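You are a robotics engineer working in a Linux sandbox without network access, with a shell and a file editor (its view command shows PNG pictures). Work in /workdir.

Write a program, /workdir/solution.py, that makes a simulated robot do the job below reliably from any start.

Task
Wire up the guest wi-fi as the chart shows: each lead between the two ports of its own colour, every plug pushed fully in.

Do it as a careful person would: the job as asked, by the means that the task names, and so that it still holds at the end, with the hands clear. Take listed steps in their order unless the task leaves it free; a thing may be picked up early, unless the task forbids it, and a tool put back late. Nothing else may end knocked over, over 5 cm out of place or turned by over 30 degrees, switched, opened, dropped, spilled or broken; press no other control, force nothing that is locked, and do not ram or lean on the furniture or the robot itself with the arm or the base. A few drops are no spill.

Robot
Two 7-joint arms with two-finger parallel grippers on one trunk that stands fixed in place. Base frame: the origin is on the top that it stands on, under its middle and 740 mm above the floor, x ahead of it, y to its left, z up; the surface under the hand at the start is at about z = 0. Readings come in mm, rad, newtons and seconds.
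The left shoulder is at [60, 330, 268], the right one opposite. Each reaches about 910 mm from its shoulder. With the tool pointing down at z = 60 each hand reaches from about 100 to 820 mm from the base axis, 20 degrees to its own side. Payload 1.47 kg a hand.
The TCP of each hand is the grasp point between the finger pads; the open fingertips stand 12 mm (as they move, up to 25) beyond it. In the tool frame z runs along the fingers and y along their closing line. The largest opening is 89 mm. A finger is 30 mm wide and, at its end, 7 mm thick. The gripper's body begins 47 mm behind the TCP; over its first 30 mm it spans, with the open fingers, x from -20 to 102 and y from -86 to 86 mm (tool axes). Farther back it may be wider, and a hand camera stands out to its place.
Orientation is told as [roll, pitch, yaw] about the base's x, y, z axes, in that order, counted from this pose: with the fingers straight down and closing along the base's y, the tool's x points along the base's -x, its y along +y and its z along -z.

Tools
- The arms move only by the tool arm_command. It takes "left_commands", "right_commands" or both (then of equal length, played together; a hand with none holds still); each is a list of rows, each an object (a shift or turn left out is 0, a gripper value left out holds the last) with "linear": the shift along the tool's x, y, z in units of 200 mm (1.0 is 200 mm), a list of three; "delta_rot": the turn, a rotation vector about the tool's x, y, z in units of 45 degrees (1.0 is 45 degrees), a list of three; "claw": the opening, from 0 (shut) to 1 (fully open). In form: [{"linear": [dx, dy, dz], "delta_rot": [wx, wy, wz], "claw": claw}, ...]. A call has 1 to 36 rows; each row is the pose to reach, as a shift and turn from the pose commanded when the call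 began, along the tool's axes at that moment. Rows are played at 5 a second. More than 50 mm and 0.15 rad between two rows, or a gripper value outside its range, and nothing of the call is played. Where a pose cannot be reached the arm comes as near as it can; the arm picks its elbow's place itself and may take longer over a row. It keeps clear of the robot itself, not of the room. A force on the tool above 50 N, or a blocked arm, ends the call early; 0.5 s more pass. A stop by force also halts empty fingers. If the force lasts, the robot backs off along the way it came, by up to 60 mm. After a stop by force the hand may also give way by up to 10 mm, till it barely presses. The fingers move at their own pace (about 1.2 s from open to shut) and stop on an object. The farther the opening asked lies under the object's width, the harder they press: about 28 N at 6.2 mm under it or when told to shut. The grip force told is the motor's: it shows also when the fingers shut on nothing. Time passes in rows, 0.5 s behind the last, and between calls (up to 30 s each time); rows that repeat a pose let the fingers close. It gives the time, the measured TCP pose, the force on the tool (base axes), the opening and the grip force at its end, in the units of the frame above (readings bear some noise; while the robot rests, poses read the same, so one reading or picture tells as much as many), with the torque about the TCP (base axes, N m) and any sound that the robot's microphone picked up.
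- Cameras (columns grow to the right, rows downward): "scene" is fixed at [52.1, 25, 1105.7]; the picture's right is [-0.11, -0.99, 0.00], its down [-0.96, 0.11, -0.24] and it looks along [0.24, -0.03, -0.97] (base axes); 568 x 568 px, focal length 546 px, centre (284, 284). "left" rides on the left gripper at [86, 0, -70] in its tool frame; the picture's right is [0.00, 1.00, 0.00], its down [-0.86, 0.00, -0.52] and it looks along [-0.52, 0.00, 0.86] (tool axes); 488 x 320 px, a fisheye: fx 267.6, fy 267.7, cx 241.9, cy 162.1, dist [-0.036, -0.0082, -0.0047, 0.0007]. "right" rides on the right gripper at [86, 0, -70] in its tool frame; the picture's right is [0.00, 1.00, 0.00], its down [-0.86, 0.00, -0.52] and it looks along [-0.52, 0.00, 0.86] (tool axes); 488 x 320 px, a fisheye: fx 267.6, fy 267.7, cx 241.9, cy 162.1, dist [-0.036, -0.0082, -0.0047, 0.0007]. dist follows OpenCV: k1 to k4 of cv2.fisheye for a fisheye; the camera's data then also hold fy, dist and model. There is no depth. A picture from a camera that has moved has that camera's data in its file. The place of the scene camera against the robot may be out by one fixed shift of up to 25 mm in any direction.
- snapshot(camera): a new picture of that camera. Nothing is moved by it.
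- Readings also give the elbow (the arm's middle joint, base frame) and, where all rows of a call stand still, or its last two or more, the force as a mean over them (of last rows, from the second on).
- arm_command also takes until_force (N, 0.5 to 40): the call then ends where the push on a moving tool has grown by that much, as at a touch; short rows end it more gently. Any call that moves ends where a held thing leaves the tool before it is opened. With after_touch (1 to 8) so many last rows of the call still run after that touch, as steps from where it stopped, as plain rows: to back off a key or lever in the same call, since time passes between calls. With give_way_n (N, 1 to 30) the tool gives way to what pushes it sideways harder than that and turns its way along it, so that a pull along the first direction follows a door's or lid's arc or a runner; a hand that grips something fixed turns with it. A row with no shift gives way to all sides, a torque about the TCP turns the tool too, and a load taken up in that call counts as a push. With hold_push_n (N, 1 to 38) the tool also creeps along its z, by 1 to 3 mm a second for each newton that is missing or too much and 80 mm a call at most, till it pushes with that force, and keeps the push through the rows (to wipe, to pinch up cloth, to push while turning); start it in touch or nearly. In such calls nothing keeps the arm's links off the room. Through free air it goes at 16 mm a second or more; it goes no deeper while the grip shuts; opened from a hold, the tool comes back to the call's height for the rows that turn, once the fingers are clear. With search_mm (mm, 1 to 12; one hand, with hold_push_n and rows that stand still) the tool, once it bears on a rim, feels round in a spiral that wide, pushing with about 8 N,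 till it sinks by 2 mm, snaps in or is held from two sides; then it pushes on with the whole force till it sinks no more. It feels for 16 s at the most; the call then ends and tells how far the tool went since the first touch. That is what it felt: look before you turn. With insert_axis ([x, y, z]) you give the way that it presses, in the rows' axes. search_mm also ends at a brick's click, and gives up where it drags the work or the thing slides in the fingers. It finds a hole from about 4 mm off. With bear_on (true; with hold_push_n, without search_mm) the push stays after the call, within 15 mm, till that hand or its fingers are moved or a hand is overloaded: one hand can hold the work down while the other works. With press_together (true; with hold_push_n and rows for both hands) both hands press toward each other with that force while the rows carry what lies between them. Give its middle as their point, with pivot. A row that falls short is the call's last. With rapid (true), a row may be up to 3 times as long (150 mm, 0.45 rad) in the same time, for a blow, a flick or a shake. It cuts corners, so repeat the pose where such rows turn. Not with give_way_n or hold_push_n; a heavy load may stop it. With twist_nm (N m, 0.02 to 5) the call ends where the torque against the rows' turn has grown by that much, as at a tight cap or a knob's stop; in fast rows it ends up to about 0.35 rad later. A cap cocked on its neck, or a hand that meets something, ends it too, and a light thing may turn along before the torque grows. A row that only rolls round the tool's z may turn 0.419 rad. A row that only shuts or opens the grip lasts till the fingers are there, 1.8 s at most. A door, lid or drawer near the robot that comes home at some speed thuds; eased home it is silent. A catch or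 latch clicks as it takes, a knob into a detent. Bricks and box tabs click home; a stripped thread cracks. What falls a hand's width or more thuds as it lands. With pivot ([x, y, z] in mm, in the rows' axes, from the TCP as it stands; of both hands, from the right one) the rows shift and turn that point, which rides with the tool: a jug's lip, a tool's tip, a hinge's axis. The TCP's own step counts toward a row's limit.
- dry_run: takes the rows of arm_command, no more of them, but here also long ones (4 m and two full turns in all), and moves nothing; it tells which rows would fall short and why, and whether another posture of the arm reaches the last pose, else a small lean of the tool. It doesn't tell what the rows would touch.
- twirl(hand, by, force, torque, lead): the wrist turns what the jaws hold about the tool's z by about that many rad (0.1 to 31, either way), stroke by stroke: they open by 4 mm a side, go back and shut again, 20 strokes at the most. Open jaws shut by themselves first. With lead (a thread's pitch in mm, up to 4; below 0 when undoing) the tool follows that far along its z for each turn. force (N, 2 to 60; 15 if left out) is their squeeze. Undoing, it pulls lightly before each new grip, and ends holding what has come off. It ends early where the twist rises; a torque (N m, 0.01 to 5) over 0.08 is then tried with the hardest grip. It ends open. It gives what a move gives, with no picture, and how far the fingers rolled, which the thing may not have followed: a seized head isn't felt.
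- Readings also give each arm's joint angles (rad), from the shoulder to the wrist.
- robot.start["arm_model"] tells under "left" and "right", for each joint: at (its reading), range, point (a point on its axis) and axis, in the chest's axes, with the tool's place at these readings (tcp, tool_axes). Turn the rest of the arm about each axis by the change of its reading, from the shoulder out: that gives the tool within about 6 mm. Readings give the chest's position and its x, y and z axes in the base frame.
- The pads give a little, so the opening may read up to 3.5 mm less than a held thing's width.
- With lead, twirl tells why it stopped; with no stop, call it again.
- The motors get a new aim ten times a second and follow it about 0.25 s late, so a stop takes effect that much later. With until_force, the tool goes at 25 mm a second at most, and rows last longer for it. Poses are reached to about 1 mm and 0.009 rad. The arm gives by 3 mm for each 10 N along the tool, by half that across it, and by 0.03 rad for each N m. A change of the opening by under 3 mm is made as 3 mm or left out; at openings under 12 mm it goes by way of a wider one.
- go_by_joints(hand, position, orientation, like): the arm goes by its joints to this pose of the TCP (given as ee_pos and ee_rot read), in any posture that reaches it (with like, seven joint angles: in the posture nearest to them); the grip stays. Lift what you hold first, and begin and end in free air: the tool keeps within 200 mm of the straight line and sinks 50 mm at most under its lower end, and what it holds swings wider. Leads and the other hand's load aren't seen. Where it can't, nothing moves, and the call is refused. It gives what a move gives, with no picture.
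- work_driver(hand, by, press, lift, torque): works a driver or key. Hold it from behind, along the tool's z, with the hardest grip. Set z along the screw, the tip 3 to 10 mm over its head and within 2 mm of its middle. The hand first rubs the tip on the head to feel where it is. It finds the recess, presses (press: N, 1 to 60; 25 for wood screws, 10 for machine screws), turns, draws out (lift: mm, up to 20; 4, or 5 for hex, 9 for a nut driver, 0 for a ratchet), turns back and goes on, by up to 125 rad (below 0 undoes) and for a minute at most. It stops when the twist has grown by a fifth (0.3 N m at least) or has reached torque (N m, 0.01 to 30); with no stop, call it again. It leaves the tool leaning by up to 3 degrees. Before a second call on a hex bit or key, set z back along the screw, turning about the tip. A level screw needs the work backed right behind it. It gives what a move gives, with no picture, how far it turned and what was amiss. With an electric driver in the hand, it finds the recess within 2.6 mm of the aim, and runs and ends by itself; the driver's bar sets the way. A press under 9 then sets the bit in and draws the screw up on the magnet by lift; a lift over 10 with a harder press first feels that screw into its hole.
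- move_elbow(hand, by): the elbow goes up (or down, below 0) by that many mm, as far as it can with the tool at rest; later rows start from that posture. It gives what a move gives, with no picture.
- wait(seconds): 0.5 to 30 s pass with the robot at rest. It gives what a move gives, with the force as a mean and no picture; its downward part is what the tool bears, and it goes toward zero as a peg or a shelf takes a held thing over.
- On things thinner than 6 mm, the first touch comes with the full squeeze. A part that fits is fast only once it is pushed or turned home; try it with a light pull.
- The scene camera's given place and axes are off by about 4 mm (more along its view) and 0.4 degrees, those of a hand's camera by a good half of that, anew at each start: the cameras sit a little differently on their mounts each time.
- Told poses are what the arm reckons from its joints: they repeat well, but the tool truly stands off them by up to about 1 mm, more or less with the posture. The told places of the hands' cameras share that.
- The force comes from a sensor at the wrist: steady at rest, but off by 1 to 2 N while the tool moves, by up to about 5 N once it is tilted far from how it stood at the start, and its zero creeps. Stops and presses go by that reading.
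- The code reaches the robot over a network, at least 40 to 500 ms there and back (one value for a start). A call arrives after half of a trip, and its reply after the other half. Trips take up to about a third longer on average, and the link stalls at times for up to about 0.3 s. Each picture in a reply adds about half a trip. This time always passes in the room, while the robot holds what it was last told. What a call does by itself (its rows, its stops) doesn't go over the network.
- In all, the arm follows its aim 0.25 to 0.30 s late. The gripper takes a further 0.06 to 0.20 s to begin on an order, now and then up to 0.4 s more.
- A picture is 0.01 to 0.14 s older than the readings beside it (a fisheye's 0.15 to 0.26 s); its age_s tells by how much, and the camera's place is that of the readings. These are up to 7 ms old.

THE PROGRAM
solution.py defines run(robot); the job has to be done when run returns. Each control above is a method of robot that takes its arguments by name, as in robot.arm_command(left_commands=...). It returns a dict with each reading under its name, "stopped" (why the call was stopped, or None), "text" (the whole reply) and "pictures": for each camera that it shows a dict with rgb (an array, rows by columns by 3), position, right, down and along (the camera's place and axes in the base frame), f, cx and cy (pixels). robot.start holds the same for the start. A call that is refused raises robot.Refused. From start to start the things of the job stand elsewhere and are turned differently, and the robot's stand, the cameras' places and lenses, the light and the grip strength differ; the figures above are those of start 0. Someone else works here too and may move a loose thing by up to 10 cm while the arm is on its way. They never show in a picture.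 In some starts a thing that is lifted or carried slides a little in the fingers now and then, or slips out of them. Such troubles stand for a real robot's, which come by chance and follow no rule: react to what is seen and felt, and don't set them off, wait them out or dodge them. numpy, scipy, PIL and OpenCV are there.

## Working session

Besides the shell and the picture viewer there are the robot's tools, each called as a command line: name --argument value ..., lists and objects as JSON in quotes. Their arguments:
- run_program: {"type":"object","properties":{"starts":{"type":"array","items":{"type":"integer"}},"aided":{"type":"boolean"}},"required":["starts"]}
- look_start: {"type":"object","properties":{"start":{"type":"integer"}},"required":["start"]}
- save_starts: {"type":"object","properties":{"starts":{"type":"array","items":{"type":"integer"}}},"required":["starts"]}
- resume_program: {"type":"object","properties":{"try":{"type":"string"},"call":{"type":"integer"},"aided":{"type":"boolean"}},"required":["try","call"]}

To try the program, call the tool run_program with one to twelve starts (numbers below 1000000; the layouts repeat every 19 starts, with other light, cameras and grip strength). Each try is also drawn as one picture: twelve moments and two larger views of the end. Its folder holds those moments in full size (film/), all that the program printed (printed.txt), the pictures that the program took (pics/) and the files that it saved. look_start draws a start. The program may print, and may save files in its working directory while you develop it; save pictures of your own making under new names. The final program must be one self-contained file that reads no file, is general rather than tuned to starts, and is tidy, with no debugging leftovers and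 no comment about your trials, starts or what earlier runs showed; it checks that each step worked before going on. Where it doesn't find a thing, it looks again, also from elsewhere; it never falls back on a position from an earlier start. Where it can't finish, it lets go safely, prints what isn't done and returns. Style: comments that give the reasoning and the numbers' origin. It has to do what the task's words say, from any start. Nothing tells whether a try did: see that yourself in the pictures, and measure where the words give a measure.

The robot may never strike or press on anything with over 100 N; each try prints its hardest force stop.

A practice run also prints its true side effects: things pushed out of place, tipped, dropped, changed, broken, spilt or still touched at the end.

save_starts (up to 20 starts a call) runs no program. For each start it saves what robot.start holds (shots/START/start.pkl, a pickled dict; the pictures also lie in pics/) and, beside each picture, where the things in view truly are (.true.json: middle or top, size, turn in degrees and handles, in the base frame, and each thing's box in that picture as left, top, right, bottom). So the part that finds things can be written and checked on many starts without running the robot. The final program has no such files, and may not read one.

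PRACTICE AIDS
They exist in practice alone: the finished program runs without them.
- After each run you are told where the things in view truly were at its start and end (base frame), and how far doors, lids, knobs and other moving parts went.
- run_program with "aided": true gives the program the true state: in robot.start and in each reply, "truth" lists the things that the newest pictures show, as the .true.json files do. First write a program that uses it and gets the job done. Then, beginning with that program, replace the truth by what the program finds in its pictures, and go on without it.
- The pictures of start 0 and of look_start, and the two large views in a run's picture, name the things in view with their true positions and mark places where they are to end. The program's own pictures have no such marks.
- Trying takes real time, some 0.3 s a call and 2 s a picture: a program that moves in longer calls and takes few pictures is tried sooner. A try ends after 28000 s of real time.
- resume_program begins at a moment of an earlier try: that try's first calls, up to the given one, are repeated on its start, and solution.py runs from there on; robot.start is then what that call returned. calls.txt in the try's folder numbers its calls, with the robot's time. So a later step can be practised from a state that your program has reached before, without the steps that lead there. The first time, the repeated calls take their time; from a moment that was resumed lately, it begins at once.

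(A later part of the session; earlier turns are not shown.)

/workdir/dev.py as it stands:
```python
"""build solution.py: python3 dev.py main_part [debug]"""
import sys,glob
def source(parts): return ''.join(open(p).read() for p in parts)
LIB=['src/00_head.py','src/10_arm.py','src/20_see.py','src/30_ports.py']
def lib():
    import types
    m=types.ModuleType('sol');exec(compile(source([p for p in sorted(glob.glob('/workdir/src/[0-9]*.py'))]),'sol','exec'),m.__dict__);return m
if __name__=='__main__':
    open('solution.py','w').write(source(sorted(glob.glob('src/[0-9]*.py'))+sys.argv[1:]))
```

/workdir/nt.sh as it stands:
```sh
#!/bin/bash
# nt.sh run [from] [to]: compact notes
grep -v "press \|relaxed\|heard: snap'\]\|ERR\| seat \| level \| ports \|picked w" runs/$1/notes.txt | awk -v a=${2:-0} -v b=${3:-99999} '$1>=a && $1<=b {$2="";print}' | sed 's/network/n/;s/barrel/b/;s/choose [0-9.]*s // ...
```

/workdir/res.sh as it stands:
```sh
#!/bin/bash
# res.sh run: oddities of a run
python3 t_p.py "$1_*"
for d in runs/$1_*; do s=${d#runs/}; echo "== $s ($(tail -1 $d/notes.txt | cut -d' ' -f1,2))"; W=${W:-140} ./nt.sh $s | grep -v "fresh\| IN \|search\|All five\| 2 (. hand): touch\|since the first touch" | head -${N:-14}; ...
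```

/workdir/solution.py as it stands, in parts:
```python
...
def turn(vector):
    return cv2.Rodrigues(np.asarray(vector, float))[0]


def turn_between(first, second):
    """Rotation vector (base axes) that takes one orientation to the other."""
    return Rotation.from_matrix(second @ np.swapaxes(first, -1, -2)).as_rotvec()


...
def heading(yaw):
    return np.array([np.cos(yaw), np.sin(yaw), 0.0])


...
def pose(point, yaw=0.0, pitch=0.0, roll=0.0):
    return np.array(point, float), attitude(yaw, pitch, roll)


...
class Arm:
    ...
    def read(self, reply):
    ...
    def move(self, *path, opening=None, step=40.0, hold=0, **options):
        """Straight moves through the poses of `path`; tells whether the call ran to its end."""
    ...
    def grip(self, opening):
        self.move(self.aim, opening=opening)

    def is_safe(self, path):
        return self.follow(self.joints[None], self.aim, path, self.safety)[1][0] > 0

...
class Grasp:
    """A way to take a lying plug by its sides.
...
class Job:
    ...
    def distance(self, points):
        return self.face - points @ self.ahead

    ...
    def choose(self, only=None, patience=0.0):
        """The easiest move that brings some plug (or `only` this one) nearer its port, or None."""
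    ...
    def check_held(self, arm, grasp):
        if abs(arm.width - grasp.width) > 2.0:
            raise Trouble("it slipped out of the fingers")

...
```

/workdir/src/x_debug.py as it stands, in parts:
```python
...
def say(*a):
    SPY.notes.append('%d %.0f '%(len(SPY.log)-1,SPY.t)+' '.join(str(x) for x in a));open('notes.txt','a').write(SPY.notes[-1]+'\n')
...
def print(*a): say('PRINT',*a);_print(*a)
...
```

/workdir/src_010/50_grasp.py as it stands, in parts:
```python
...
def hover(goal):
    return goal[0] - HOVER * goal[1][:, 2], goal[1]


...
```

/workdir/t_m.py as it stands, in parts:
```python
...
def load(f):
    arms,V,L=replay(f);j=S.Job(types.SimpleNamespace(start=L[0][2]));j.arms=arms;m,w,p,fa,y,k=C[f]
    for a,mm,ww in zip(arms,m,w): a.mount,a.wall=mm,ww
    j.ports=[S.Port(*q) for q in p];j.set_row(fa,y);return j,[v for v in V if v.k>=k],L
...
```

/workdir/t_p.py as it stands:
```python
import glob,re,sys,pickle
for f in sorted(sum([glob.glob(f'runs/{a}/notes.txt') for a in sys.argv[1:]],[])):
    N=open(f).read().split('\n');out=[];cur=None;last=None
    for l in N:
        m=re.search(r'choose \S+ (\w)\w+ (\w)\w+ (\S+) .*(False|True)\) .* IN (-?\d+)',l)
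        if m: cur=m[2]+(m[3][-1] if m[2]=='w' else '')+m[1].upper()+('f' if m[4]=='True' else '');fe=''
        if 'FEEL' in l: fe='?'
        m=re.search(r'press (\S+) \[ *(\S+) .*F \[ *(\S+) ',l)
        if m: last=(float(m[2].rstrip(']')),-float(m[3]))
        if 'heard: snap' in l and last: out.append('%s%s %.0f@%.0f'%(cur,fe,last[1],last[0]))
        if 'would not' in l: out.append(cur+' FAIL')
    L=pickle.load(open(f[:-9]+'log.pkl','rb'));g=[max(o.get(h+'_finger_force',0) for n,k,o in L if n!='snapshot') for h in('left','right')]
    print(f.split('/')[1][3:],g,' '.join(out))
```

```bash
cd /workdir; ./res.sh 014; cat runs/014_start208/printed.txt | head; ls runs/014_start208
```

```text
_start1901 [28.6, 28.6] gL 10@-4 gLf 17@-5 waR 16@-2 bR 10@-4 rR 13@-4 bRf 10@-4 yLf 10@-6 yL 29@-2 rRf 14@-5 wcRf 14@-2
_start208 [28.8, 28.7] bL 9@-4 yL 16@-3 yL 18@-4 gL 17@-4 gLf 11@-6 bR 9@-4 rR 12@-4 waR 16@-1 wcRf 14@-3 rR 14@-4
_start3804 [28.4, 28.8] waRf 8@-5 bR 12@-6 yL 13@-0 yLf 18@-5 rRf 11@-3 wcR 8@-3 gLf 9@-4 rRf 19@-3 bL 9@-3 gLf 17@-5
_start5708 [28.5, 28.7] gL 9@-4 yL 9@-5 bL 8@-3 bL 14@-3 rR 20@-3 waRf 7@-4 yL 13@-1 gLf 15@-2 rL 9@-1 wcRf 15@-4
_start7612 [28.4, 28.5] gL 11@-5 waR 14@-5 rRf 8@-3 yL 16@-3 yL 14@-0 bL 14@-2 bR 9@-4 rRf? 26@-5 gLf 12@-6 wcRf 13@-3
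_start9513 [28.6, 28.8] waR 19@-3 rR 21@-4 yR 32@-2 yR 11@-3 wcRf? 13@-2 gL 25@-5 bR 16@-3 bL 15@-3 rRf 8@-5 gLf 10@-4
== 014_start1901 (278 542)
209 R red b [269 -279] yaw -28 sc 0.85 (21,1.3,0.25,0,T) o25 gc 4.2 cost 7.3 plan 0.0 MOVE[289 -250]
237 R white usb-c [251 -396] yaw 42 sc 0.88 (13,1.3,0.45,0,F) o26 gc 4.8 cost 7.6 plan 0.0 MOVE[322 -422]
== 014_start208 (278 564)
129 R blue n [341 -49] yaw 5 sc 0.80 (21,1.3,0,0,F) o28 gc 0.0 cost 6.5 plan 3.5 MOVE[301 -160]
141 R blue n [321 -168] yaw -28 sc 0.99 (21,1.3,0,0,F) o28 gc 0.0 cost 7.3 plan 0.0 MOVE[258 -43]
152 R red b [290 -112] yaw 17 sc 0.97 (21,1.3,0,0,F) o25 gc 0.0 cost 6.7 plan 0.0 MOVE[301 -167]
196 R white usb-c [366 -326] yaw 10 sc 0.95 (21,1.3,0,0,F) o26 gc 0.0 cost 9.8 plan 4.3 MOVE[301 -321]
== 014_start3804 (300 647)
74 L blue n [363 120] yaw 46 sc 0.99 (21,1.3,0,0,F) o28 gc 0.0 cost 4.9 plan 0.0 MOVE[302 30]
107 L green n [374 194] yaw 13 sc 0.99 (21,1.3,0,0,F) o28 gc 0.0 cost 6.1 plan 0.0 MOVE[302 154]
140 R white usb-c [381 -315] yaw -33 sc 0.94 (21,1.3,-0.15,0,F) o26 gc 4.4 cost 6.2 plan 0.0 MOVE[318 -220]
188 L green n [346 313] yaw 19 sc 0.97 (21,1.3,0,0,F) o28 gc 0.0 cost 9.4 plan 7.2 MOVE[282 403]
258 L green n [319 172] yaw -47 sc 0.89 (3,1.3,0,0,T) o28 gc 5.0 cost 10.8 plan 2.0 MOVE[300 252]
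== 014_start5708 (299 661)
155 L yellow n [298 371] yaw 43 sc 0.75 (21,1.3,0,0,F) o28 gc 0.0 cost 7.3 plan 4.9 MOVE[301 259]
169 L green n [301 236] yaw -68 sc 0.99 (3,1.3,0,0,T) o28 gc 5.0 cost 7.2 plan 0.0 MOVE[299 406]
169 L green n [301 236] yaw -68 sc 0.99 (3,1.3,0,0,T) o28 gc 5.0 cost 7.2 plan 0.0 MOVE[299 406]
216 R white usb-c [292 -129] yaw 34 sc 0.81 (-4,1.3,0,0,T) o26 gc 6.0 cost 9.3 plan 0.0 MOVE[307 -214]
227 R white usb-c [306 -210] yaw 5 sc 0.84 (46,1.3,0,0,T) o15 gc 7.2 cost 12.3 plan 3.8 MOVE[277 -100]
258 R white usb-c [310 -83] yaw 35 sc 0.81 (3,1.3,0,0,T) o26 gc 6.5 cost 12.1 plan 0.0 MOVE[277 -195]
== 014_start7612 (283 549)
134 R red b [295 -38] yaw 46 sc 0.98 (21,1.3,0,0,T) o25 gc 0.0 cost 5.4 plan 0.0 MOVE[301 -70]
194 FEEL [-9.7 -0.1 0.8] F [-2 0 1.9] rot [-2 -0 2] w 12.0
208 L green n [280 349] yaw -25 sc 0.93 (21,1.3,0.25,0,T) o28 gc 4.2 cost 6.7 plan 0.0 MOVE[287 255]
238 R white usb-c [267 -281] yaw 31 sc 0.95 (21,1.3,0.25,0,F) o26 gc 4.2 cost 8.3 plan 6.4 MOVE[308 -321]
== 014_start9513 (365 831)
90 L yellow n [373 159] yaw -19 sc 0.94 (21,4.8,-0.15,0,T) o28 gc 6.5 cost 9.0 plan 0.0 MOVE[297 105]
146 R blue n [327 -17] yaw -13 sc 0.96 (21,1.3,0,0,F) o28 gc 0.0 cost 6.2 plan 0.0 MOVE[301 -70]
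182 R white usb-c [243 -435] yaw 41 sc 0.96 (21,1.3,0.25,0,T) o26 gc 4.2 cost 8.3 plan 2.9 MOVE[266 -467]
203 FEEL [-6.8 -0.3 0.6] F [-0.9 0.3 -0.2] rot [2 -5 -1] w 12.7
215 L green n [320 98] yaw 8 sc 0.84 (3,1.3,0,0,F) o28 gc 5.0 cost 8.6 plan 2.1 MOVE[319 178]
239 R blue n [303 -183] yaw -24 sc 0.97 (3,1.3,0,0,F) o28 gc 5.0 cost 10.0 plan 1.1 MOVE[319 -260]
271 R red b [355 -95] yaw 53 sc 0.96 (21,1.3,-0.15,0,T) o25 gc 4.4 cost 6.0 plan 0.0 MOVE[297 -170]
322 L green n [254 298] yaw 55 sc 0.93 (21,1.3,0.25,0,F) o28 gc 4.2 cost 8.3 plan 7.1 MOVE[310 276]
All five leads are plugged in.
calls.txt
film
film.png
log.pkl
notes.txt
pics
printed.txt
solution.py
```

```bash
cd /workdir; cp -r src src_014; cat > src/x_faults.py <<'E'

# practice only: faults injected into the program's own steps to exercise its recoveries
RNG=np.random.default_rng(int(time.time()*1000)%100000)
_carry=Job.carry
def carry(self,arm,grasp,path):
    if not grasp.covered and RNG.random()<0.22:
        a,b=path[0],path[1];s=RNG.random()
        _carry(self,arm,grasp,[a,(a[0]+s*(b[0]-a[0]),turn(s*turn_between(a[1],b[1]))@a[1])])
        say('  FAULT drop',arm.pose[0].round());arm.grip(30.0);arm.grip(0.0)
        self.check_held(arm,grasp)
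    _carry(self,arm,grasp,path)
Job.carry=carry
_pick=Job.pick
def pick(self,arm,grasp):
    if grasp.can_push and grasp.plug.view is not None and RNG.random()<0.35:
        nominal=grasp.pose;along,tip,up=RNG.uniform(-4,4),RNG.uniform(-.15,.15),RNG.uniform(0,2)
        g=Grasp(grasp.plug,grasp.back+along,grasp.floor+up,13,tip,0.0,grasp.flip)
        if arm.is_safe([g.hover,g.pose]):
            say('  FAULT slide %.1f %.2f %.1f'%(along,tip,up))
            grasp.pose=g.pose;arm.move((grasp.hover[0],g.pose[1]))
            try: _pick(self,arm,grasp)
            finally: grasp.pose=nominal
            grasp.height=nominal[0][2];return
    _pick(self,arm,grasp)
Job.pick=pick
_co=Job.carry_out
def carry_out(self,move):
    if RNG.random()<0.15:
        p=move.grasp.plug;d=RNG.uniform(40,100)*heading(RNG.uniform(-3.2,3.2))
        if 45<self.distance(p.point+d)<180:
            p.point=p.point+d;p.middle=p.middle+d;m=self.choose(p)
            if m: say('  FAULT moved',d.round());move=m
            else: p.point=p.point-d;p.middle=p.middle-d
    _co(self,move)
Job.carry_out=carry_out
E
python3 dev.py src/x_debug.py src/x_faults.py; python3 -c "import ast;ast.parse(open('solution.py').read())"
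```

```text
(no output)
```

run_program --starts '[1140,2282,3425,4567,5709,6851]' --aided true

```text
start 1140: the program ran to its end; ended at 910 s after 372 calls; force stops 0; side effects: none; picture: runs/015_start1140/film.png
truly, at the start (base frame, mm): green lead middle [206.0, 345.0, 3.0]; green plug middle [282.0, 431.0, 7.0], turned -73.0 degrees; green plug middle [318.0, 316.0, 7.0], turned -73.0 degrees; yellow lead middle [198.0, 171.0, 3.0]; yellow plug middle [281.0, 251.0, 7.0], turned -77.0 degrees; yellow plug middle [307.0, 133.0, 7.0], turned -77.0 degrees; blue lead middle [249.0, -83.0, 4.0]; blue plug middle [355.0, -17.0, 7.0], turned -92.0 degrees; blue plug middle [349.0, -157.0, 7.0], turned -92.0 degrees; red lead middle [238.0, -118.0, 3.0]; red plug middle [361.0, -55.0, 6.0], turned -97.0 degrees; red plug middle [333.0, -211.0, 6.0], turned -98.0 degrees; white lead middle [257.0, -410.0, 3.0]; white plug middle [364.0, -357.0, 5.0], turned -96.0 degrees; white plug middle [350.0, -486.0, 5.0], turned -96.0 degrees
truly, at the end (base frame, mm): green lead middle [311.0, 330.0, 32.0]; green plug middle [408.0, 380.0, 50.0], turned -90.0 degrees; green plug middle [408.0, 280.0, 50.0], turned -90.0 degrees; yellow lead middle [311.0, 150.0, 33.0]; yellow plug middle [408.0, 200.0, 50.0], turned -90.0 degrees; yellow plug middle [408.0, 100.0, 50.0], turned -89.0 degrees; blue lead middle [308.0, -55.0, 31.0]; blue plug middle [408.0, 25.0, 50.0], turned -90.0 degrees; blue plug middle [408.0, -135.0, 50.0], turned -91.0 degrees; red lead middle [315.0, -170.0, 26.0]; red plug middle [407.0, -45.0, 50.0], turned -89.0 degrees; red plug middle [406.0, -295.0, 50.0], turned -90.0 degrees; white lead middle [312.0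, -285.0, 30.0]; white plug middle [406.0, -195.0, 50.0], turned -89.0 degrees; white plug middle [406.0, -375.0, 50.0], turned -90.0 degrees
blue plug: it slipped out of the fingers
red plug: it was not to be seen where it had been
green plug: it was not to be seen where it had been
red plug: it slipped out of the fingers
red plug: it would not go into the red barrel port at y = -295
green plug: it slipped out of the fingers
green plug: it was not to be seen where it had been
green plug: it slipped out of the fingers
green plug: it was not to be seen where it had been
All five leads are plugged in.

start 2282: the program ran to its end; ended at 632 s after 343 calls; force stops 0; side effects: none; picture: runs/015_start2282/film.png
truly, at the start (base frame, mm): green lead middle [204.0, 529.0, 3.0]; green plug middle [319.0, 524.0, 7.0], turned -124.0 degrees; green plug middle [252.0, 424.0, 7.0], turned -124.0 degrees; yellow lead middle [224.0, 332.0, 3.0]; yellow plug middle [340.0, 330.0, 7.0], turned -122.0 degrees; yellow plug middle [276.0, 229.0, 7.0], turned -122.0 degrees; blue lead middle [203.0, 104.0, 3.0]; blue plug middle [292.0, 184.0, 7.0], turned -81.0 degrees; blue plug middle [319.0, 60.0, 7.0], turned -80.0 degrees; red lead middle [195.0, -36.0, 3.0]; red plug middle [330.0, -15.0, 6.0], turned -117.0 degrees; red plug middle [254.0, -156.0, 6.0], turned -117.0 degrees; white lead middle [145.0, -138.0, 4.0]; white plug middle [258.0, -97.0, 5.0], turned -102.0 degrees; white plug middle [230.0, -224.0, 5.0], turned -103.0 degrees
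truly, at the end (base frame, mm): green lead middle [311.0, 431.0, 32.0]; green plug middle [408.0, 480.0, 50.0], turned -91.0 degrees; green plug middle [408.0, 380.0, 50.0], turned -90.0 degrees; yellow lead middle [311.0, 250.0, 30.0]; yellow plug middle [408.0, 300.0, 50.0], turned -90.0 degrees; yellow plug middle [408.0, 200.0, 50.0], turned -89.0 degrees; blue lead middle [308.0, 45.0, 31.0]; blue plug middle [408.0, 125.0, 50.0], turned -89.0 degrees; blue plug middle [408.0, -35.0, 50.0], turned -90.0 degrees; red lead middle [315.0, -70.0, 24.0]; red plug middle [407.0, 55.0, 50.0], turned -89.0 degrees; red plug middle [406.0, -195.0, 49.0], turned -90.0 degrees; white lead middle [313.0, -185.0, 29.0]; white plug middle [406.0, -95.0, 50.0], turned -90.0 degrees; white plug middle [406.0, -275.0, 49.0], turned -90.0 degrees
green plug: it slipped out of the fingers
white plug: it slipped out of the fingers
red plug: it slipped out of the fingers
white plug: it slipped out of the fingers
All five leads are plugged in.

start 3425: the program ran to its end; ended at 477 s after 245 calls; force stops 0; side effects: none; picture: runs/015_start3425/film.png
truly, at the start (base frame, mm): green lead middle [249.0, 302.0, 3.0]; green plug middle [311.0, 399.0, 7.0], turned -64.0 degrees; green plug middle [363.0, 291.0, 7.0], turned -64.0 degrees; yellow lead middle [198.0, 145.0, 3.0]; yellow plug middle [312.0, 160.0, 7.0], turned -114.0 degrees; yellow plug middle [263.0, 50.0, 7.0], turned -114.0 degrees; blue lead middle [255.0, -5.0, 7.0]; blue plug middle [346.0, 77.0, 7.0], turned -80.0 degrees; blue plug middle [370.0, -61.0, 7.0], turned -80.0 degrees; red lead middle [201.0, -73.0, 3.0]; red plug middle [321.0, -11.0, 6.0], turned -99.0 degrees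; red plug middle [297.0, -169.0, 6.0], turned -99.0 degrees; white lead middle [236.0, -333.0, 3.0]; white plug middle [290.0, -226.0, 5.0], turned -59.0 degrees; white plug middle [357.0, -337.0, 5.0], turned -59.0 degrees
truly, at the end (base frame, mm): green lead middle [311.0, 330.0, 30.0]; green plug middle [408.0, 380.0, 50.0], turned -90.0 degrees; green plug middle [408.0, 280.0, 50.0], turned -89.0 degrees; yellow lead middle [311.0, 150.0, 30.0]; yellow plug middle [408.0, 200.0, 50.0], turned -90.0 degrees; yellow plug middle [408.0, 100.0, 50.0], turned -90.0 degrees; blue lead middle [308.0, -50.0, 32.0]; blue plug middle [408.0, 25.0, 50.0], turned -90.0 degrees; blue plug middle [408.0, -135.0, 50.0], turned -91.0 degrees; red lead middle [314.0, -169.0, 28.0]; red plug middle [406.0, -45.0, 49.0], turned -90.0 degrees; red plug middle [407.0, -295.0, 50.0], turned -90.0 degrees; white lead middle [313.0, -284.0, 26.0]; white plug middle [406.0, -195.0, 49.0], turned -89.0 degrees; white plug middle [406.0, -375.0, 49.0], turned -91.0 degrees
All five leads are plugged in.

start 4567: the program ran to its end; ended at 999 s after 471 calls; force stops 0; side effects: none; picture: runs/015_start4567/film.png
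truly, at the start (base frame, mm): green lead middle [250.0, 176.0, 3.0]; green plug middle [333.0, 255.0, 7.0], turned -77.0 degrees; green plug middle [359.0, 138.0, 7.0], turned -77.0 degrees; yellow lead middle [160.0, -16.0, 4.0]; yellow plug middle [234.0, 73.0, 7.0], turned -71.0 degrees; yellow plug middle [274.0, -40.0, 7.0], turned -72.0 degrees; blue lead middle [249.0, -20.0, 3.0]; blue plug middle [352.0, 52.0, 7.0], turned -89.0 degrees; blue plug middle [354.0, -88.0, 7.0], turned -89.0 degrees; red lead middle [196.0, -240.0, 3.0]; red plug middle [289.0, -142.0, 6.0], turned -80.0 degrees; red plug middle [317.0, -300.0, 6.0], turned -80.0 degrees; white lead middle [224.0, -456.0, 3.0]; white plug middle [322.0, -387.0, 5.0], turned -88.0 degrees; white plug middle [328.0, -517.0, 5.0], turned -88.0 degrees
truly, at the end (base frame, mm): green lead middle [311.0, 282.0, 31.0]; green plug middle [408.0, 330.0, 50.0], turned -92.0 degrees; green plug middle [408.0, 230.0, 50.0], turned -90.0 degrees; yellow lead middle [311.0, 101.0, 30.0]; yellow plug middle [408.0, 150.0, 50.0], turned -90.0 degrees; yellow plug middle [408.0, 50.0, 50.0], turned -90.0 degrees; blue lead middle [309.0, -104.0, 29.0]; blue plug middle [408.0, -25.0, 50.0], turned -90.0 degrees; blue plug middle [408.0, -185.0, 50.0], turned -90.0 degrees; red lead middle [315.0, -219.0, 26.0]; red plug middle [407.0, -95.0, 50.0], turned -90.0 degrees; red plug middle [405.0, -345.0, 50.0], turned -91.0 degrees; white lead middle [311.0, -336.0, 33.0]; white plug middle [406.0, -245.0, 49.0], turned -88.0 degrees; white plug middle [406.0, -425.0, 50.0], turned -90.0 degrees
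white plug: it slipped out of the fingers
blue plug: it slipped out of the fingers
red plug: it was not to be seen where it had been
red plug: it was not to be seen where it had been
red plug: it slipped out of the fingers
yellow plug: it was not to be seen where it had been
green plug: it slipped out of the fingers
green plug: it was not to be seen where it had been
green plug: it slipped out of the fingers
green plug: it was not to be seen where it had been
All five leads are plugged in.

start 5709: the program ran to its end; ended at 694 s after 370 calls; force stops 0; side effects: none; picture: runs/015_start5709/film.png
truly, at the start (base frame, mm): green lead middle [221.0, 401.0, 3.0]; green plug middle [325.0, 451.0, 7.0], turned -95.0 degrees; green plug middle [314.0, 332.0, 7.0], turned -95.0 degrees; yellow lead middle [147.0, 58.0, 4.0]; yellow plug middle [222.0, 145.0, 7.0], turned -72.0 degrees; yellow plug middle [260.0, 30.0, 7.0], turned -73.0 degrees; blue lead middle [206.0, 58.0, 3.0]; blue plug middle [321.0, 110.0, 7.0], turned -100.0 degrees; blue plug middle [296.0, -28.0, 7.0], turned -99.0 degrees; red lead middle [236.0, -224.0, 4.0]; red plug middle [305.0, -123.0, 6.0], turned -65.0 degrees; red plug middle [373.0, -268.0, 6.0], turned -65.0 degrees; white lead middle [220.0, -202.0, 3.0]; white plug middle [340.0, -194.0, 5.0], turned -119.0 degrees; white plug middle [277.0, -308.0, 5.0], turned -119.0 degrees
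truly, at the end (base frame, mm): green lead middle [311.0, 331.0, 32.0]; green plug middle [408.0, 380.0, 50.0], turned -90.0 degrees; green plug middle [408.0, 280.0, 50.0], turned -90.0 degrees; yellow lead middle [311.0, 150.0, 32.0]; yellow plug middle [408.0, 200.0, 50.0], turned -90.0 degrees; yellow plug middle [408.0, 100.0, 50.0], turned -89.0 degrees; blue lead middle [316.0, -35.0, 32.0]; blue plug middle [408.0, 24.0, 50.0], turned -88.0 degrees; blue plug middle [408.0, -135.0, 50.0], turned -91.0 degrees; red lead middle [315.0, -160.0, 32.0]; red plug middle [407.0, -45.0, 50.0], turned -89.0 degrees; red plug middle [407.0, -295.0, 50.0], turned -91.0 degrees; white lead middle [314.0, -282.0, 27.0]; white plug middle [406.0, -195.0, 50.0], turned -90.0 degrees; white plug middle [406.0, -375.0, 50.0], turned -90.0 degrees
white plug: it was not to be seen where it had been
red plug: it was not to be seen where it had been
white plug: it slipped out of the fingers
blue plug: it slipped out of the fingers
white plug: the right arm took another posture than planned
white plug: it slipped out of the fingers
yellow plug: it slipped out of the fingers
All five leads are plugged in.

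start 6851: the program ran to its end; ended at 660 s after 363 calls; force stops 0; side effects: none; picture: runs/015_start6851/film.png
truly, at the start (base frame, mm): green lead middle [188.0, 465.0, 3.0]; green plug middle [282.0, 531.0, 7.0], turned -86.0 degrees; green plug middle [290.0, 411.0, 7.0], turned -86.0 degrees; yellow lead middle [278.0, 207.0, 3.0]; yellow plug middle [373.0, 272.0, 7.0], turned -87.0 degrees; yellow plug middle [379.0, 152.0, 7.0], turned -87.0 degrees; blue lead middle [255.0, 48.0, 3.0]; blue plug middle [315.0, 92.0, 7.0], turned -71.0 degrees; blue plug middle [361.0, -40.0, 7.0], turned -71.0 degrees; red lead middle [117.0, 37.0, 3.0]; red plug middle [235.0, 102.0, 6.0], turned -98.0 degrees; red plug middle [214.0, -57.0, 6.0], turned -98.0 degrees; white lead middle [135.0, -154.0, 3.0]; white plug middle [238.0, -93.0, 5.0], turned -92.0 degrees; white plug middle [234.0, -222.0, 5.0], turned -92.0 degrees
truly, at the end (base frame, mm): green lead middle [311.0, 431.0, 32.0]; green plug middle [408.0, 480.0, 50.0], turned -91.0 degrees; green plug middle [408.0, 380.0, 50.0], turned -90.0 degrees; yellow lead middle [311.0, 251.0, 30.0]; yellow plug middle [408.0, 300.0, 50.0], turned -90.0 degrees; yellow plug middle [408.0, 200.0, 50.0], turned -90.0 degrees; blue lead middle [336.0, 88.0, 33.0]; blue plug middle [408.0, 125.0, 50.0], turned -90.0 degrees; blue plug middle [408.0, -35.0, 50.0], turned -90.0 degrees; red lead middle [314.0, -70.0, 26.0]; red plug middle [405.0, 55.0, 49.0], turned -90.0 degrees; red plug middle [407.0, -195.0, 50.0], turned -91.0 degrees; white lead middle [313.0, -185.0, 31.0]; white plug middle [406.0, -95.0, 50.0], turned -90.0 degrees; white plug middle [406.0, -275.0,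 50.0], turned -90.0 degrees
green plug: it was not to be seen where it had been
yellow plug: it was not to be seen where it had been
yellow plug: it was not to be seen where it had been
blue plug: it slipped out of the fingers
white plug: it slipped out of the fingers
white plug: it slipped out of the fingers
All five leads are plugged in.
```

```bash
cd /workdir; show(){ awk -v pat="$2" '$0~pat{buf=""; on=1} on{buf=buf"\n"$0} on&&/relaxed/&&snap{print buf; on=0;snap=0} on&&/snap/{snap=1}' runs/$1/notes.txt | tail -${3:-12} | cut -d' ' -f1,3- | sed 's/  */ /g' | cut -c1-150; }; show 015_start4567 "IN -345 fresh" 14; echo; show 015_start6851 "IN 55 fresh" 14; python3 - <<'E'
import pickle,glob,numpy as np,collections
R=collections.defaultdict(collections.Counter)
for f in sorted(glob.glob('runs/01[345]_*/log.pkl')):
    L=pickle.load(open(f,'rb'));H={}
    for k,(n,kw,o) in enumerate(L):
        for t in o.get('truth') or []:
            if t['name'].endswith('plug') and t['centre'][0]>400 and t['centre'][2]>45:
                h=H.setdefault((t['name'],round(t['centre'][1]/5)*5,t['size'][0]),[])
                if not h or h[-1][1]!=t['centre'][0]: h.append((k,t['centre'][0]))
    for (nm,y,w),h in H.items():
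        R[w][h[-1][1]]+=1
        if min(x for k,x in h)<{15:408,12:406,17:406,13:406}[round(w)]: print(f.split('/')[1],nm,y,h)
print(dict(R))
E
```

```text
99 choose 0.3s right red barrel [ 328. -299.] yaw 10 sc 0.80 (21.0, 1.3, 0.0, 0.0, False) open 25.0 gc 0.0 cost -0.9 plan 7.7 IN -345 fresh
100 FAULT slide 1.1 -0.06 1.0
101 ERR right barrel False along 3.6 side -0.7 yaw 0.1 z 6.0 tilt 90 [12.0, 12.0, 36.0]
103 picked w 12.1 dz -0.1
105 press 12.0 [-8.4 -0.2 0.2] F [-4. -1.2 0.5] rot [-0. 9. -1.] w 12.1
106 press 18.0 [-8.3 -0.1 0.4] F [-11.2 -0.6 2.6] rot [ 0. 16. -3.] w 12.1
107 press 24.0 [-8.3 -0.3 0.4] F [-17.4 0.6 1.5] rot [ 7. 16. -1.] w 12.1
108 press 30.0 [-2.2 -0. 3.7] F [-15.6 -0.2 1.2] rot [ 0. -7. -1.] w 12.1
109 press 30.0 [-1. -0.2 4.3] F [-19.6 -1. 0.2] rot [-2. 8. -3.] w 12.1
110 press 1.0 [-0.1 -0.2 4.3] F [-26.5 0. -0.2] rot [-0. 16. -1.] w 12.1
111 # ['heard: snap']
111 press 1.0 [-0.9 -0.2 3. ] F [-5.4 -1. -4.1] rot [ 0. -32. 3.] w 12.1
112 press 1.0 [-0.6 -0.1 3.3] F [-0.9 0.2 -4.4] rot [ -7. -17. 3.] w 12.1
113 relaxed [-0.4 -0.3 3.5] F [-1.8 0.2 -0.6] rot [ 4. -10. 2.] w 12.1

013_start10 white plug -195 [(52, 401.0), (53, 402.0), (54, 403.0), (55, 406.0)]
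013_start10 white plug -375 [(85, 402.0), (86, 405.0), (87, 406.0), (323, 407.0), (324, 406.0)]
013_start10 green plug 380 [(104, 403.0), (105, 406.0), (106, 408.0), (107, 409.0), (108, 408.0), (300, 409.0), (302, 408.0)]
013_start10 red plug -295 [(123, 401.0), (124, 403.0), (125, 407.0)]
013_start10 red plug -45 [(142, 401.0), (143, 402.0), (144, 403.0), (145, 407.0)]
013_start10 green plug 280 [(160, 402.0), (161, 403.0), (162, 408.0)]
013_start10 blue plug -135 [(180, 402.0), (181, 403.0), (182, 407.0), (183, 408.0)]
013_start10 yellow plug 200 [(200, 403.0), (201, 404.0), (202, 408.0)]
013_start10 blue plug 25 [(230, 402.0), (231, 403.0), (232, 407.0), (233, 408.0)]
013_start10 yellow plug 100 [(260, 402.0), (261, 404.0), (262, 408.0)]
013_start15 white plug -375 [(47, 401.0), (48, 404.0), (49, 406.0)]
013_start15 yellow plug 100 [(66, 403.0), (67, 406.0), (68, 408.0)]
013_start15 red plug -45 [(85, 401.0), (86, 403.0), (87, 407.0)]
013_start15 green plug 280 [(104, 402.0), (105, 403.0), (106, 408.0), (297, 409.0), (298, 408.0)]
013_start15 yellow plug 200 [(122, 402.0), (123, 403.0), (124, 407.0), (125, 408.0)]
013_start15 green plug 380 [(141, 403.0), (142, 404.0), (143, 408.0), (315, 409.0), (316, 408.0)]
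013_start15 blue plug -135 [(172, 402.0), (173, 404.0), (174, 408.0)]
013_start15 white plug -195 [(239, 401.0), (240, 402.0), (241, 403.0), (242, 406.0)]
013_start15 red plug -295 [(259, 401.0), (260, 403.0), (261, 407.0)]
013_start15 blue plug 25 [(276, 401.0), (277, 403.0), (278, 408.0)]
013_start16 white plug -375 [(47, 402.0), (48, 405.0), (49, 406.0)]
013_start16 red plug -45 [(69, 402.0), (73, 407.0)]
013_start16 blue plug -135 [(91, 403.0), (92, 406.0), (93, 408.0)]
013_start16 blue plug 25 [(110, 402.0), (111, 403.0), (112, 408.0)]
013_start16 yellow plug 200 [(130, 402.0), (131, 403.0), (132, 408.0)]
013_start16 yellow plug 100 [(147, 401.0), (148, 403.0), (149, 407.0), (150, 408.0)]
013_start16 green plug 380 [(167, 403.0), (168, 406.0), (169, 408.0)]
013_start16 green plug 280 [(185, 402.0), (186, 403.0), (187, 408.0), (292, 409.0), (293, 408.0)]
013_start16 white plug -195 [(237, 402.0), (238, 403.0), (239, 406.0)]
013_start16 red plug -295 [(269, 401.0), (270, 402.0), (271, 403.0), (272, 406.0)]
013_start17 blue plug -75 [(53, 403.0), (54, 407.0), (55, 408.0)]
013_start17 red plug -395 [(71, 401.0), (72, 402.0), (73, 405.0), (74, 406.0)]
013_start17 red plug -145 [(90, 401.0), (91, 406.0), (92, 407.0)]
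013_start17 blue plug -235 [(105, 401.0), (106, 403.0), (107, 407.0), (108, 408.0)]
013_start17 white plug -475 [(124, 401.0), (126, 406.0), (390, 407.0), (391, 406.0)]
013_start17 yellow plug 0 [(153, 402.0), (154, 404.0), (155, 408.0)]
013_start17 green plug 180 [(183, 402.0), (184, 404.0), (185, 408.0), (349, 409.0), (350, 408.0)]
013_start17 yellow plug 100 [(201, 402.0), (202, 403.0), (203, 406.0), (204, 408.0)]
013_start17 green plug 280 [(272, 401.0), (273, 403.0), (274, 408.0), (366, 409.0), (368, 408.0)]
013_start17 white plug -295 [(327, 401.0), (328, 404.0), (332, 406.0)]
013_start3 white plug -475 [(52, 401.0), (53, 402.0), (54, 406.0)]
013_start3 white plug -295 [(70, 401.0), (71, 402.0), (72, 403.0), (73, 406.0)]
013_start3 red plug -395 [(89, 401.0), (90, 403.0), (91, 407.0)]
013_start3 blue plug -235 [(118, 402.0), (119, 403.0), (120, 406.0), (121, 408.0)]
013_start3 red plug -145 [(137, 402.0), (138, 406.0)]
013_start3 green plug 180 [(166, 402.0), (167, 403.0), (168, 407.0), (169, 408.0), (300, 409.0), (301, 408.0)]
013_start3 yellow plug 100 [(198, 403.0), (199, 404.0), (200, 408.0)]
013_start3 blue plug -75 [(229, 402.0), (230, 405.0), (231, 408.0)]
013_start3 yellow plug 0 [(247, 402.0), (248, 404.0), (249, 408.0)]
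013_start3 green plug 280 [(279, 401.0), (280, 403.0), (281, 407.0), (282, 408.0), (283, 409.0), (284, 408.0), (316, 409.0), (317, 408.0)]
013_start6 white plug -375 [(48, 401.0), (49, 405.0), (50, 406.0), (277, 407.0), (278, 406.0)]
013_start6 blue plug -135 [(64, 402.0), (66, 404.0), (67, 408.0)]
013_start6 blue plug 25 [(84, 402.0), (85, 403.0), (86, 407.0), (87, 408.0)]
013_start6 red plug -45 [(103, 401.0), (104, 403.0), (105, 407.0)]
013_start6 red plug -295 [(122, 402.0), (123, 405.0), (124, 406.0)]
013_start6 white plug -195 [(139, 401.0), (140, 403.0), (141, 406.0)]
013_start6 green plug 380 [(157, 402.0), (158, 404.0), (159, 408.0), (253, 409.0), (254, 408.0)]
013_start6 green plug 280 [(177, 403.0), (178, 406.0), (179, 408.0), (234, 409.0), (235, 408.0)]
013_start6 yellow plug 100 [(196, 402.0), (197, 404.0), (198, 408.0)]
013_start6 yellow plug 200 [(214, 402.0), (215, 403.0), (216, 408.0)]
014_start1901 green plug 180 [(50, 402.0), (51, 404.0), (52, 408.0)]
014_start1901 green plug 280 [(67, 402.0), (68, 403.0), (69, 406.0), (70, 408.0)]
014_start1901 white plug -475 [(86, 401.0), (87, 405.0), (88, 406.0)]
014_start1901 blue plug -235 [(102, 401.0), (103, 403.0), (104, 406.0), (105, 408.0)]
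014_start1901 red plug -145 [(126, 401.0), (127, 402.0), (128, 406.0), (130, 407.0), (226, 406.0)]
014_start1901 blue plug -75 [(152, 402.0), (153, 404.0), (154, 408.0)]
014_start1901 yellow plug 0 [(174, 402.0), (175, 404.0), (176, 408.0)]
014_start1901 yellow plug 100 [(192, 402.0), (194, 403.0), (195, 404.0), (202, 408.0)]
014_start1901 red plug -395 [(228, 401.0), (229, 402.0), (230, 406.0), (231, 407.0)]
014_start1901 white plug -295 [(259, 402.0), (260, 403.0), (261, 406.0)]
014_start208 blue plug 25 [(46, 402.0), (47, 403.0), (48, 408.0)]
014_start208 yellow plug 100 [(63, 402.0), (64, 403.0), (65, 406.0), (66, 408.0)]
014_start208 yellow plug 200 [(82, 402.0), (83, 404.0), (84, 408.0)]
014_start208 green plug 280 [(102, 403.0), (103, 404.0), (104, 408.0)]
014_start208 green plug 380 [(120, 402.0), (121, 404.0), (122, 408.0)]
014_start208 blue plug -135 [(171, 402.0), (172, 405.0), (173, 408.0)]
014_start208 red plug -45 [(187, 401.0), (188, 402.0), (189, 407.0)]
014_start208 white plug -375 [(220, 401.0), (221, 405.0), (222, 406.0)]
014_start208 white plug -195 [(236, 401.0), (238, 402.0), (239, 406.0)]
014_start208 red plug -295 [(257, 401.0), (258, 402.0), (259, 405.0), (261, 406.0)]
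014_start3804 white plug -375 [(47, 401.0), (48, 402.0), (49, 406.0)]
014_start3804 blue plug -135 [(64, 402.0), (65, 403.0), (66, 408.0)]
014_start3804 yellow plug 100 [(97, 402.0), (98, 403.0), (99, 407.0), (100, 408.0)]
014_start3804 yellow plug 200 [(129, 402.0), (130, 403.0), (131, 404.0), (132, 408.0)]
014_start3804 red plug -295 [(160, 401.0), (161, 402.0), (162, 406.0), (164, 407.0)]
014_start3804 white plug -195 [(180, 402.0), (181, 405.0), (182, 406.0)]
014_start3804 green plug 380 [(210, 402.0), (211, 404.0), (212, 408.0)]
014_start3804 red plug -45 [(229, 402.0), (230, 403.0), (231, 407.0)]
014_start3804 blue plug 25 [(248, 402.0), (249, 404.0), (250, 408.0), (251, 409.0), (252, 408.0)]
014_start3804 green plug 280 [(279, 403.0), (280, 404.0), (281, 408.0)]
014_start5708 green plug 480 [(48, 401.0), (49, 403.0), (50, 408.0), (51, 409.0), (52, 408.0)]
014_start5708 yellow plug 200 [(68, 401.0), (69, 403.0), (70, 408.0)]
014_start5708 blue plug 125 [(86, 402.0), (87, 405.0), (88, 408.0), (89, 409.0), (90, 408.0)]
014_start5708 blue plug -35 [(105, 402.0), (106, 403.0), (107, 406.0), (108, 408.0)]
014_start5708 red plug -195 [(128, 401.0), (129, 402.0), (130, 407.0), (223, 406.0)]
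014_start5708 white plug -275 [(147, 402.0), (148, 405.0), (149, 406.0)]
014_start5708 yellow plug 300 [(189, 403.0), (190, 406.0), (191, 408.0)]
014_start5708 green plug 380 [(207, 403.0), (208, 404.0), (209, 408.0)]
014_start5708 red plug 55 [(249, 402.0), (250, 407.0)]
014_start5708 white plug -95 [(278, 401.0), (280, 403.0), (281, 406.0)]
014_start7612 green plug 380 [(48, 402.0), (49, 403.0), (50, 407.0), (51, 408.0)]
014_start7612 white plug -375 [(65, 401.0), (66, 402.0), (67, 405.0), (68, 406.0)]
014_start7612 red plug -295 [(82, 401.0), (83, 405.0), (84, 407.0)]
014_start7612 yellow plug 200 [(105, 404.0), (106, 408.0)]
014_start7612 yellow plug 100 [(125, 403.0), (126, 406.0), (127, 408.0)]
014_start7612 blue plug 25 [(155, 402.0), (156, 403.0), (157, 407.0), (158, 408.0)]
014_start7612 blue plug -135 [(176, 402.0), (177, 404.0), (178, 408.0)]
014_start7612 red plug -45 [(195, 401.0), (198, 402.0), (199, 403.0), (200, 407.0)]
014_start7612 green plug 280 [(229, 402.0), (230, 403.0), (231, 408.0)]
014_start7612 white plug -195 [(260, 401.0), (261, 402.0), (263, 406.0)]
014_start9513 white plug -475 [(55, 401.0), (56, 402.0), (57, 406.0)]
014_start9513 red plug -395 [(77, 401.0), (78, 402.0), (79, 403.0), (80, 407.0), (82, 406.0)]
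014_start9513 yellow plug 100 [(117, 402.0), (128, 403.0), (138, 408.0)]
014_start9513 yellow plug 0 [(173, 402.0), (174, 404.0), (175, 408.0)]
014_start9513 white plug -295 [(201, 401.0), (204, 403.0), (207, 406.0)]
014_start9513 green plug 180 [(226, 403.0), (228, 404.0), (229, 408.0)]
014_start9513 blue plug -235 [(260, 401.0), (261, 403.0), (262, 405.0), (263, 408.0)]
014_start9513 blue plug -75 [(294, 401.0), (295, 403.0), (296, 406.0), (297, 408.0)]
014_start9513 red plug -145 [(313, 402.0), (314, 407.0)]
014_start9513 green plug 280 [(345, 402.0), (346, 404.0), (347, 408.0)]
015_start1140 yellow plug 100 [(47, 402.0), (49, 404.0), (50, 408.0)]
015_start1140 blue plug 25 [(79, 402.0), (80, 403.0), (81, 407.0), (82, 408.0)]
015_start1140 blue plug -135 [(99, 402.0), (100, 404.0), (101, 408.0)]
015_start1140 red plug -45 [(147, 401.0), (148, 402.0), (149, 407.0)]
015_start1140 white plug -195 [(193, 401.0), (194, 402.0), (195, 404.0), (196, 406.0)]
015_start1140 yellow plug 200 [(214, 402.0), (217, 403.0), (218, 407.0), (219, 408.0)]
015_start1140 green plug 280 [(256, 402.0), (257, 403.0), (258, 406.0), (259, 408.0)]
015_start1140 red plug -295 [(276, 401.0), (277, 402.0), (278, 407.0), (280, 406.0)]
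015_start1140 white plug -375 [(307, 401.0), (308, 404.0), (309, 406.0)]
015_start1140 green plug 380 [(351, 402.0), (352, 403.0), (353, 408.0)]
015_start2282 green plug 480 [(49, 401.0), (50, 403.0), (51, 406.0), (52, 408.0)]
015_start2282 yellow plug 300 [(67, 403.0), (68, 404.0), (69, 408.0)]
015_start2282 blue plug 125 [(86, 402.0), (88, 403.0), (94, 404.0), (96, 408.0)]
015_start2282 yellow plug 200 [(112, 401.0), (113, 402.0), (114, 404.0), (115, 408.0)]
015_start2282 blue plug -35 [(160, 404.0), (163, 405.0), (164, 408.0)]
015_start2282 red plug 55 [(181, 401.0), (182, 402.0), (183, 403.0), (184, 407.0)]
015_start2282 green plug 380 [(214, 403.0), (215, 404.0), (216, 408.0)]
015_start2282 red plug -195 [(273, 401.0), (274, 402.0), (275, 405.0), (276, 406.0)]
015_start2282 white plug -95 [(291, 401.0), (292, 402.0), (293, 406.0)]
015_start2282 white plug -275 [(323, 401.0), (324, 402.0), (325, 406.0)]
015_start3425 white plug -375 [(49, 401.0), (50, 404.0), (51, 406.0)]
015_start3425 white plug -195 [(66, 401.0), (68, 402.0), (69, 406.0)]
015_start3425 blue plug -135 [(93, 402.0), (94, 403.0), (95, 408.0)]
015_start3425 red plug -45 [(111, 401.0), (112, 402.0), (113, 406.0)]
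015_start3425 blue plug 25 [(131, 402.0), (132, 404.0), (133, 408.0)]
015_start3425 red plug -295 [(151, 401.0), (152, 402.0), (153, 405.0), (154, 407.0)]
015_start3425 yellow plug 200 [(170, 404.0), (172, 406.0), (173, 408.0)]
015_start3425 yellow plug 100 [(188, 402.0), (189, 403.0), (190, 408.0)]
015_start3425 green plug 280 [(207, 402.0), (208, 403.0), (209, 408.0)]
015_start3425 green plug 380 [(224, 402.0), (225, 404.0), (226, 408.0)]
015_start4567 white plug -425 [(49, 401.0), (50, 404.0), (51, 406.0)]
015_start4567 white plug -245 [(82, 401.0), (84, 403.0), (85, 406.0)]
015_start4567 red plug -345 [(108, 403.0), (109, 404.0), (110, 405.0)]
015_start4567 yellow plug 150 [(152, 402.0), (153, 403.0), (154, 408.0)]
015_start4567 blue plug -25 [(183, 402.0), (184, 403.0), (185, 408.0)]
015_start4567 yellow plug 50 [(263, 402.0), (264, 403.0), (265, 404.0), (266, 408.0)]
015_start4567 blue plug -185 [(284, 401.0), (285, 402.0), (286, 403.0), (287, 406.0), (288, 408.0)]
015_start4567 red plug -95 [(307, 402.0), (308, 403.0), (309, 407.0)]
015_start4567 green plug 330 [(338, 403.0), (341, 407.0), (342, 408.0)]
015_start4567 green plug 230 [(443, 402.0), (450, 403.0), (451, 404.0), (452, 408.0)]
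015_start5709 red plug -45 [(86, 401.0), (87, 402.0), (88, 407.0)]
015_start5709 white plug -195 [(117, 402.0), (118, 403.0), (119, 406.0)]
015_start5709 green plug 380 [(135, 403.0), (136, 407.0), (137, 408.0)]
015_start5709 green plug 280 [(155, 402.0), (156, 403.0), (157, 408.0)]
015_start5709 blue plug 25 [(188, 402.0), (189, 406.0), (190, 408.0)]
015_start5709 blue plug -135 [(210, 402.0), (211, 403.0), (212, 408.0)]
015_start5709 yellow plug 200 [(228, 402.0), (229, 403.0), (230, 406.0), (231, 408.0)]
015_start5709 white plug -375 [(300, 401.0), (301, 402.0), (302, 406.0)]
015_start5709 yellow plug 100 [(344, 403.0), (345, 404.0), (346, 408.0)]
015_start6851 green plug 480 [(51, 403.0), (52, 406.0), (53, 408.0)]
015_start6851 green plug 380 [(69, 402.0), (70, 404.0), (71, 408.0)]
015_start6851 yellow plug 300 [(112, 401.0), (114, 402.0), (120, 403.0), (121, 408.0)]
015_start6851 yellow plug 200 [(139, 401.0), (140, 402.0), (147, 404.0), (148, 407.0), (149, 408.0)]
015_start6851 blue plug -35 [(166, 401.0), (168, 402.0), (171, 403.0), (179, 404.0), (186, 408.0)]
015_start6851 blue plug 125 [(215, 402.0), (216, 404.0), (217, 407.0), (218, 408.0)]
015_start6851 red plug 55 [(235, 401.0), (236, 402.0), (237, 405.0)]
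015_start6851 red plug -195 [(260, 401.0), (261, 403.0), (262, 407.0)]
015_start6851 white plug -275 [(312, 401.0), (313, 402.0), (314, 406.0)]
015_start6851 white plug -95 [(343, 401.0), (344, 403.0), (345, 406.0)]
{13.0: Counter({406.0: 18}), 17.0: Counter({406.0: 18}), 15.0: Counter({408.0: 108}), 12.0: Counter({407.0: 23, 406.0: 11, 405.0: 2})}
```

```bash
cd /workdir; grep -h ERR runs/015_*/notes.txt | awk '{print $(NF-3)}' | sort | uniq -c | tr '\n' ';'; echo; grep -c "FAULT slide" runs/015_*/notes.txt | cut -d: -f2 | tr '\n' ' '; echo; W=135 ./nt.sh 015_start4567 340 450 | grep -v "fresh\|since the\| 2 (. hand)" | head -30; W=135 ./nt.sh 015_start1140 150 180 | grep -v "since the" | head -12; grep -h "GIVEWAY\|AGAIN\|pop" runs/01[45]_*/notes.txt | head
```

```text
      1 80;      1 85;      1 87;      1 88;      3 89;     94 90;
8 7 2 6 6 6 
348 L green n [324 202] yaw -22 sc 0.93 (21,1.3,0,0,F) o28 gc 0.0 cost 10.6 plan 7.0 MOVE[282 272]
360 L green n [323 234] yaw -18 sc 0.95 (21,1.3,0,0,T) o28 gc 0.0 cost 1.8 plan 0.0 IN 230
362 L green n [323 233] yaw -17 sc 0.99 (21,1.3,0,0,F) o28 gc 0.0 cost 11.9 plan 7.2 MOVE[282 254]
362 L green n [241 287] yaw -17 sc 0.99 (13,4.8,0.45,0,T) o28 gc 7.8 cost 14.5 plan 0.0 MOVE[277 205]
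362 FAULT moved [-82 54 0]
364 PRINT green plug: it was not to be seen where it had been
368 search [('g',323,233,0.99)]
368 L green n [323 233] yaw -19 sc 0.99 (21,1.3,0,0,F) o28 gc 0.0 cost 11.9 plan 7.2 MOVE[282 255]
381 L green n [305 241] yaw -25 sc 0.97 (21,1.3,0,0,T) o28 gc 0.0 cost 1.8 plan 0.0 IN 230
387 FAULT drop [328 238 95]
388 # ['heard: thud']
389 PRINT green plug: it slipped out of the fingers
393 L green n [360 227] yaw -8 sc 0.96 (21,4.8,0,0,F) o28 gc 2.0 cost 5.2 plan 6.9 IN 230
396 L green n [273 228] yaw -9 sc 1.00 (21,4.8,0.25,0,T) o28 gc 7.2 cost 15.2 plan 0.0 MOVE[264 203]
396 FAULT moved [-89 2 0]
398 PRINT green plug: it was not to be seen where it had been
400 search [('g',361,225,0.99)]
400 L green n [361 225] yaw -9 sc 0.99 (21,1.3,-0.15,0,F) o28 gc 4.4 cost 14.4 plan 7.4 MOVE[297 230]
417 L green n [325 224] yaw -18 sc 0.98 (21,1.3,0,0,F) o28 gc 0.0 cost 14.9 plan 7.3 MOVE[282 249]
433 L green n [305 235] yaw -28 sc 0.96 (21,4.8,0,0,T) o28 gc 2.0 cost 4.8 plan 0.0 IN 230
436 FAULT slide -1.4 0.13 0.3
156 R red b [342 -212] yaw -8 sc 0.95 (21,1.3,0,0,F) o25 gc 0.0 cost 3.0 plan 5.3 IN -295
159 R red b [341 -212] yaw -8 sc 0.89 (21,1.3,0,0,F) o25 gc 0.0 cost 1.7 plan 5.6 IN -295 fresh
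160 FAULT slide 3.7 -0.12 0.7
167 FEEL [-12.8 -0.7 -2.5] F [-2.1 0 -1.6] rot [2 -5 4] w 11.9
170 FEEL [-12.9 5 -2.2] F [-0.9 -0.2 -0.6] rot [-0 -12 -3] w 11.9
173 FEEL [-12.7 12.9 -1.7] F [-0.2 0.5 -0.8] rot [4 -7 -0] w 11.9
177 PRINT red plug: it would not go into the red b port at y = -295
179 # [" 2 (R hand): touch
```

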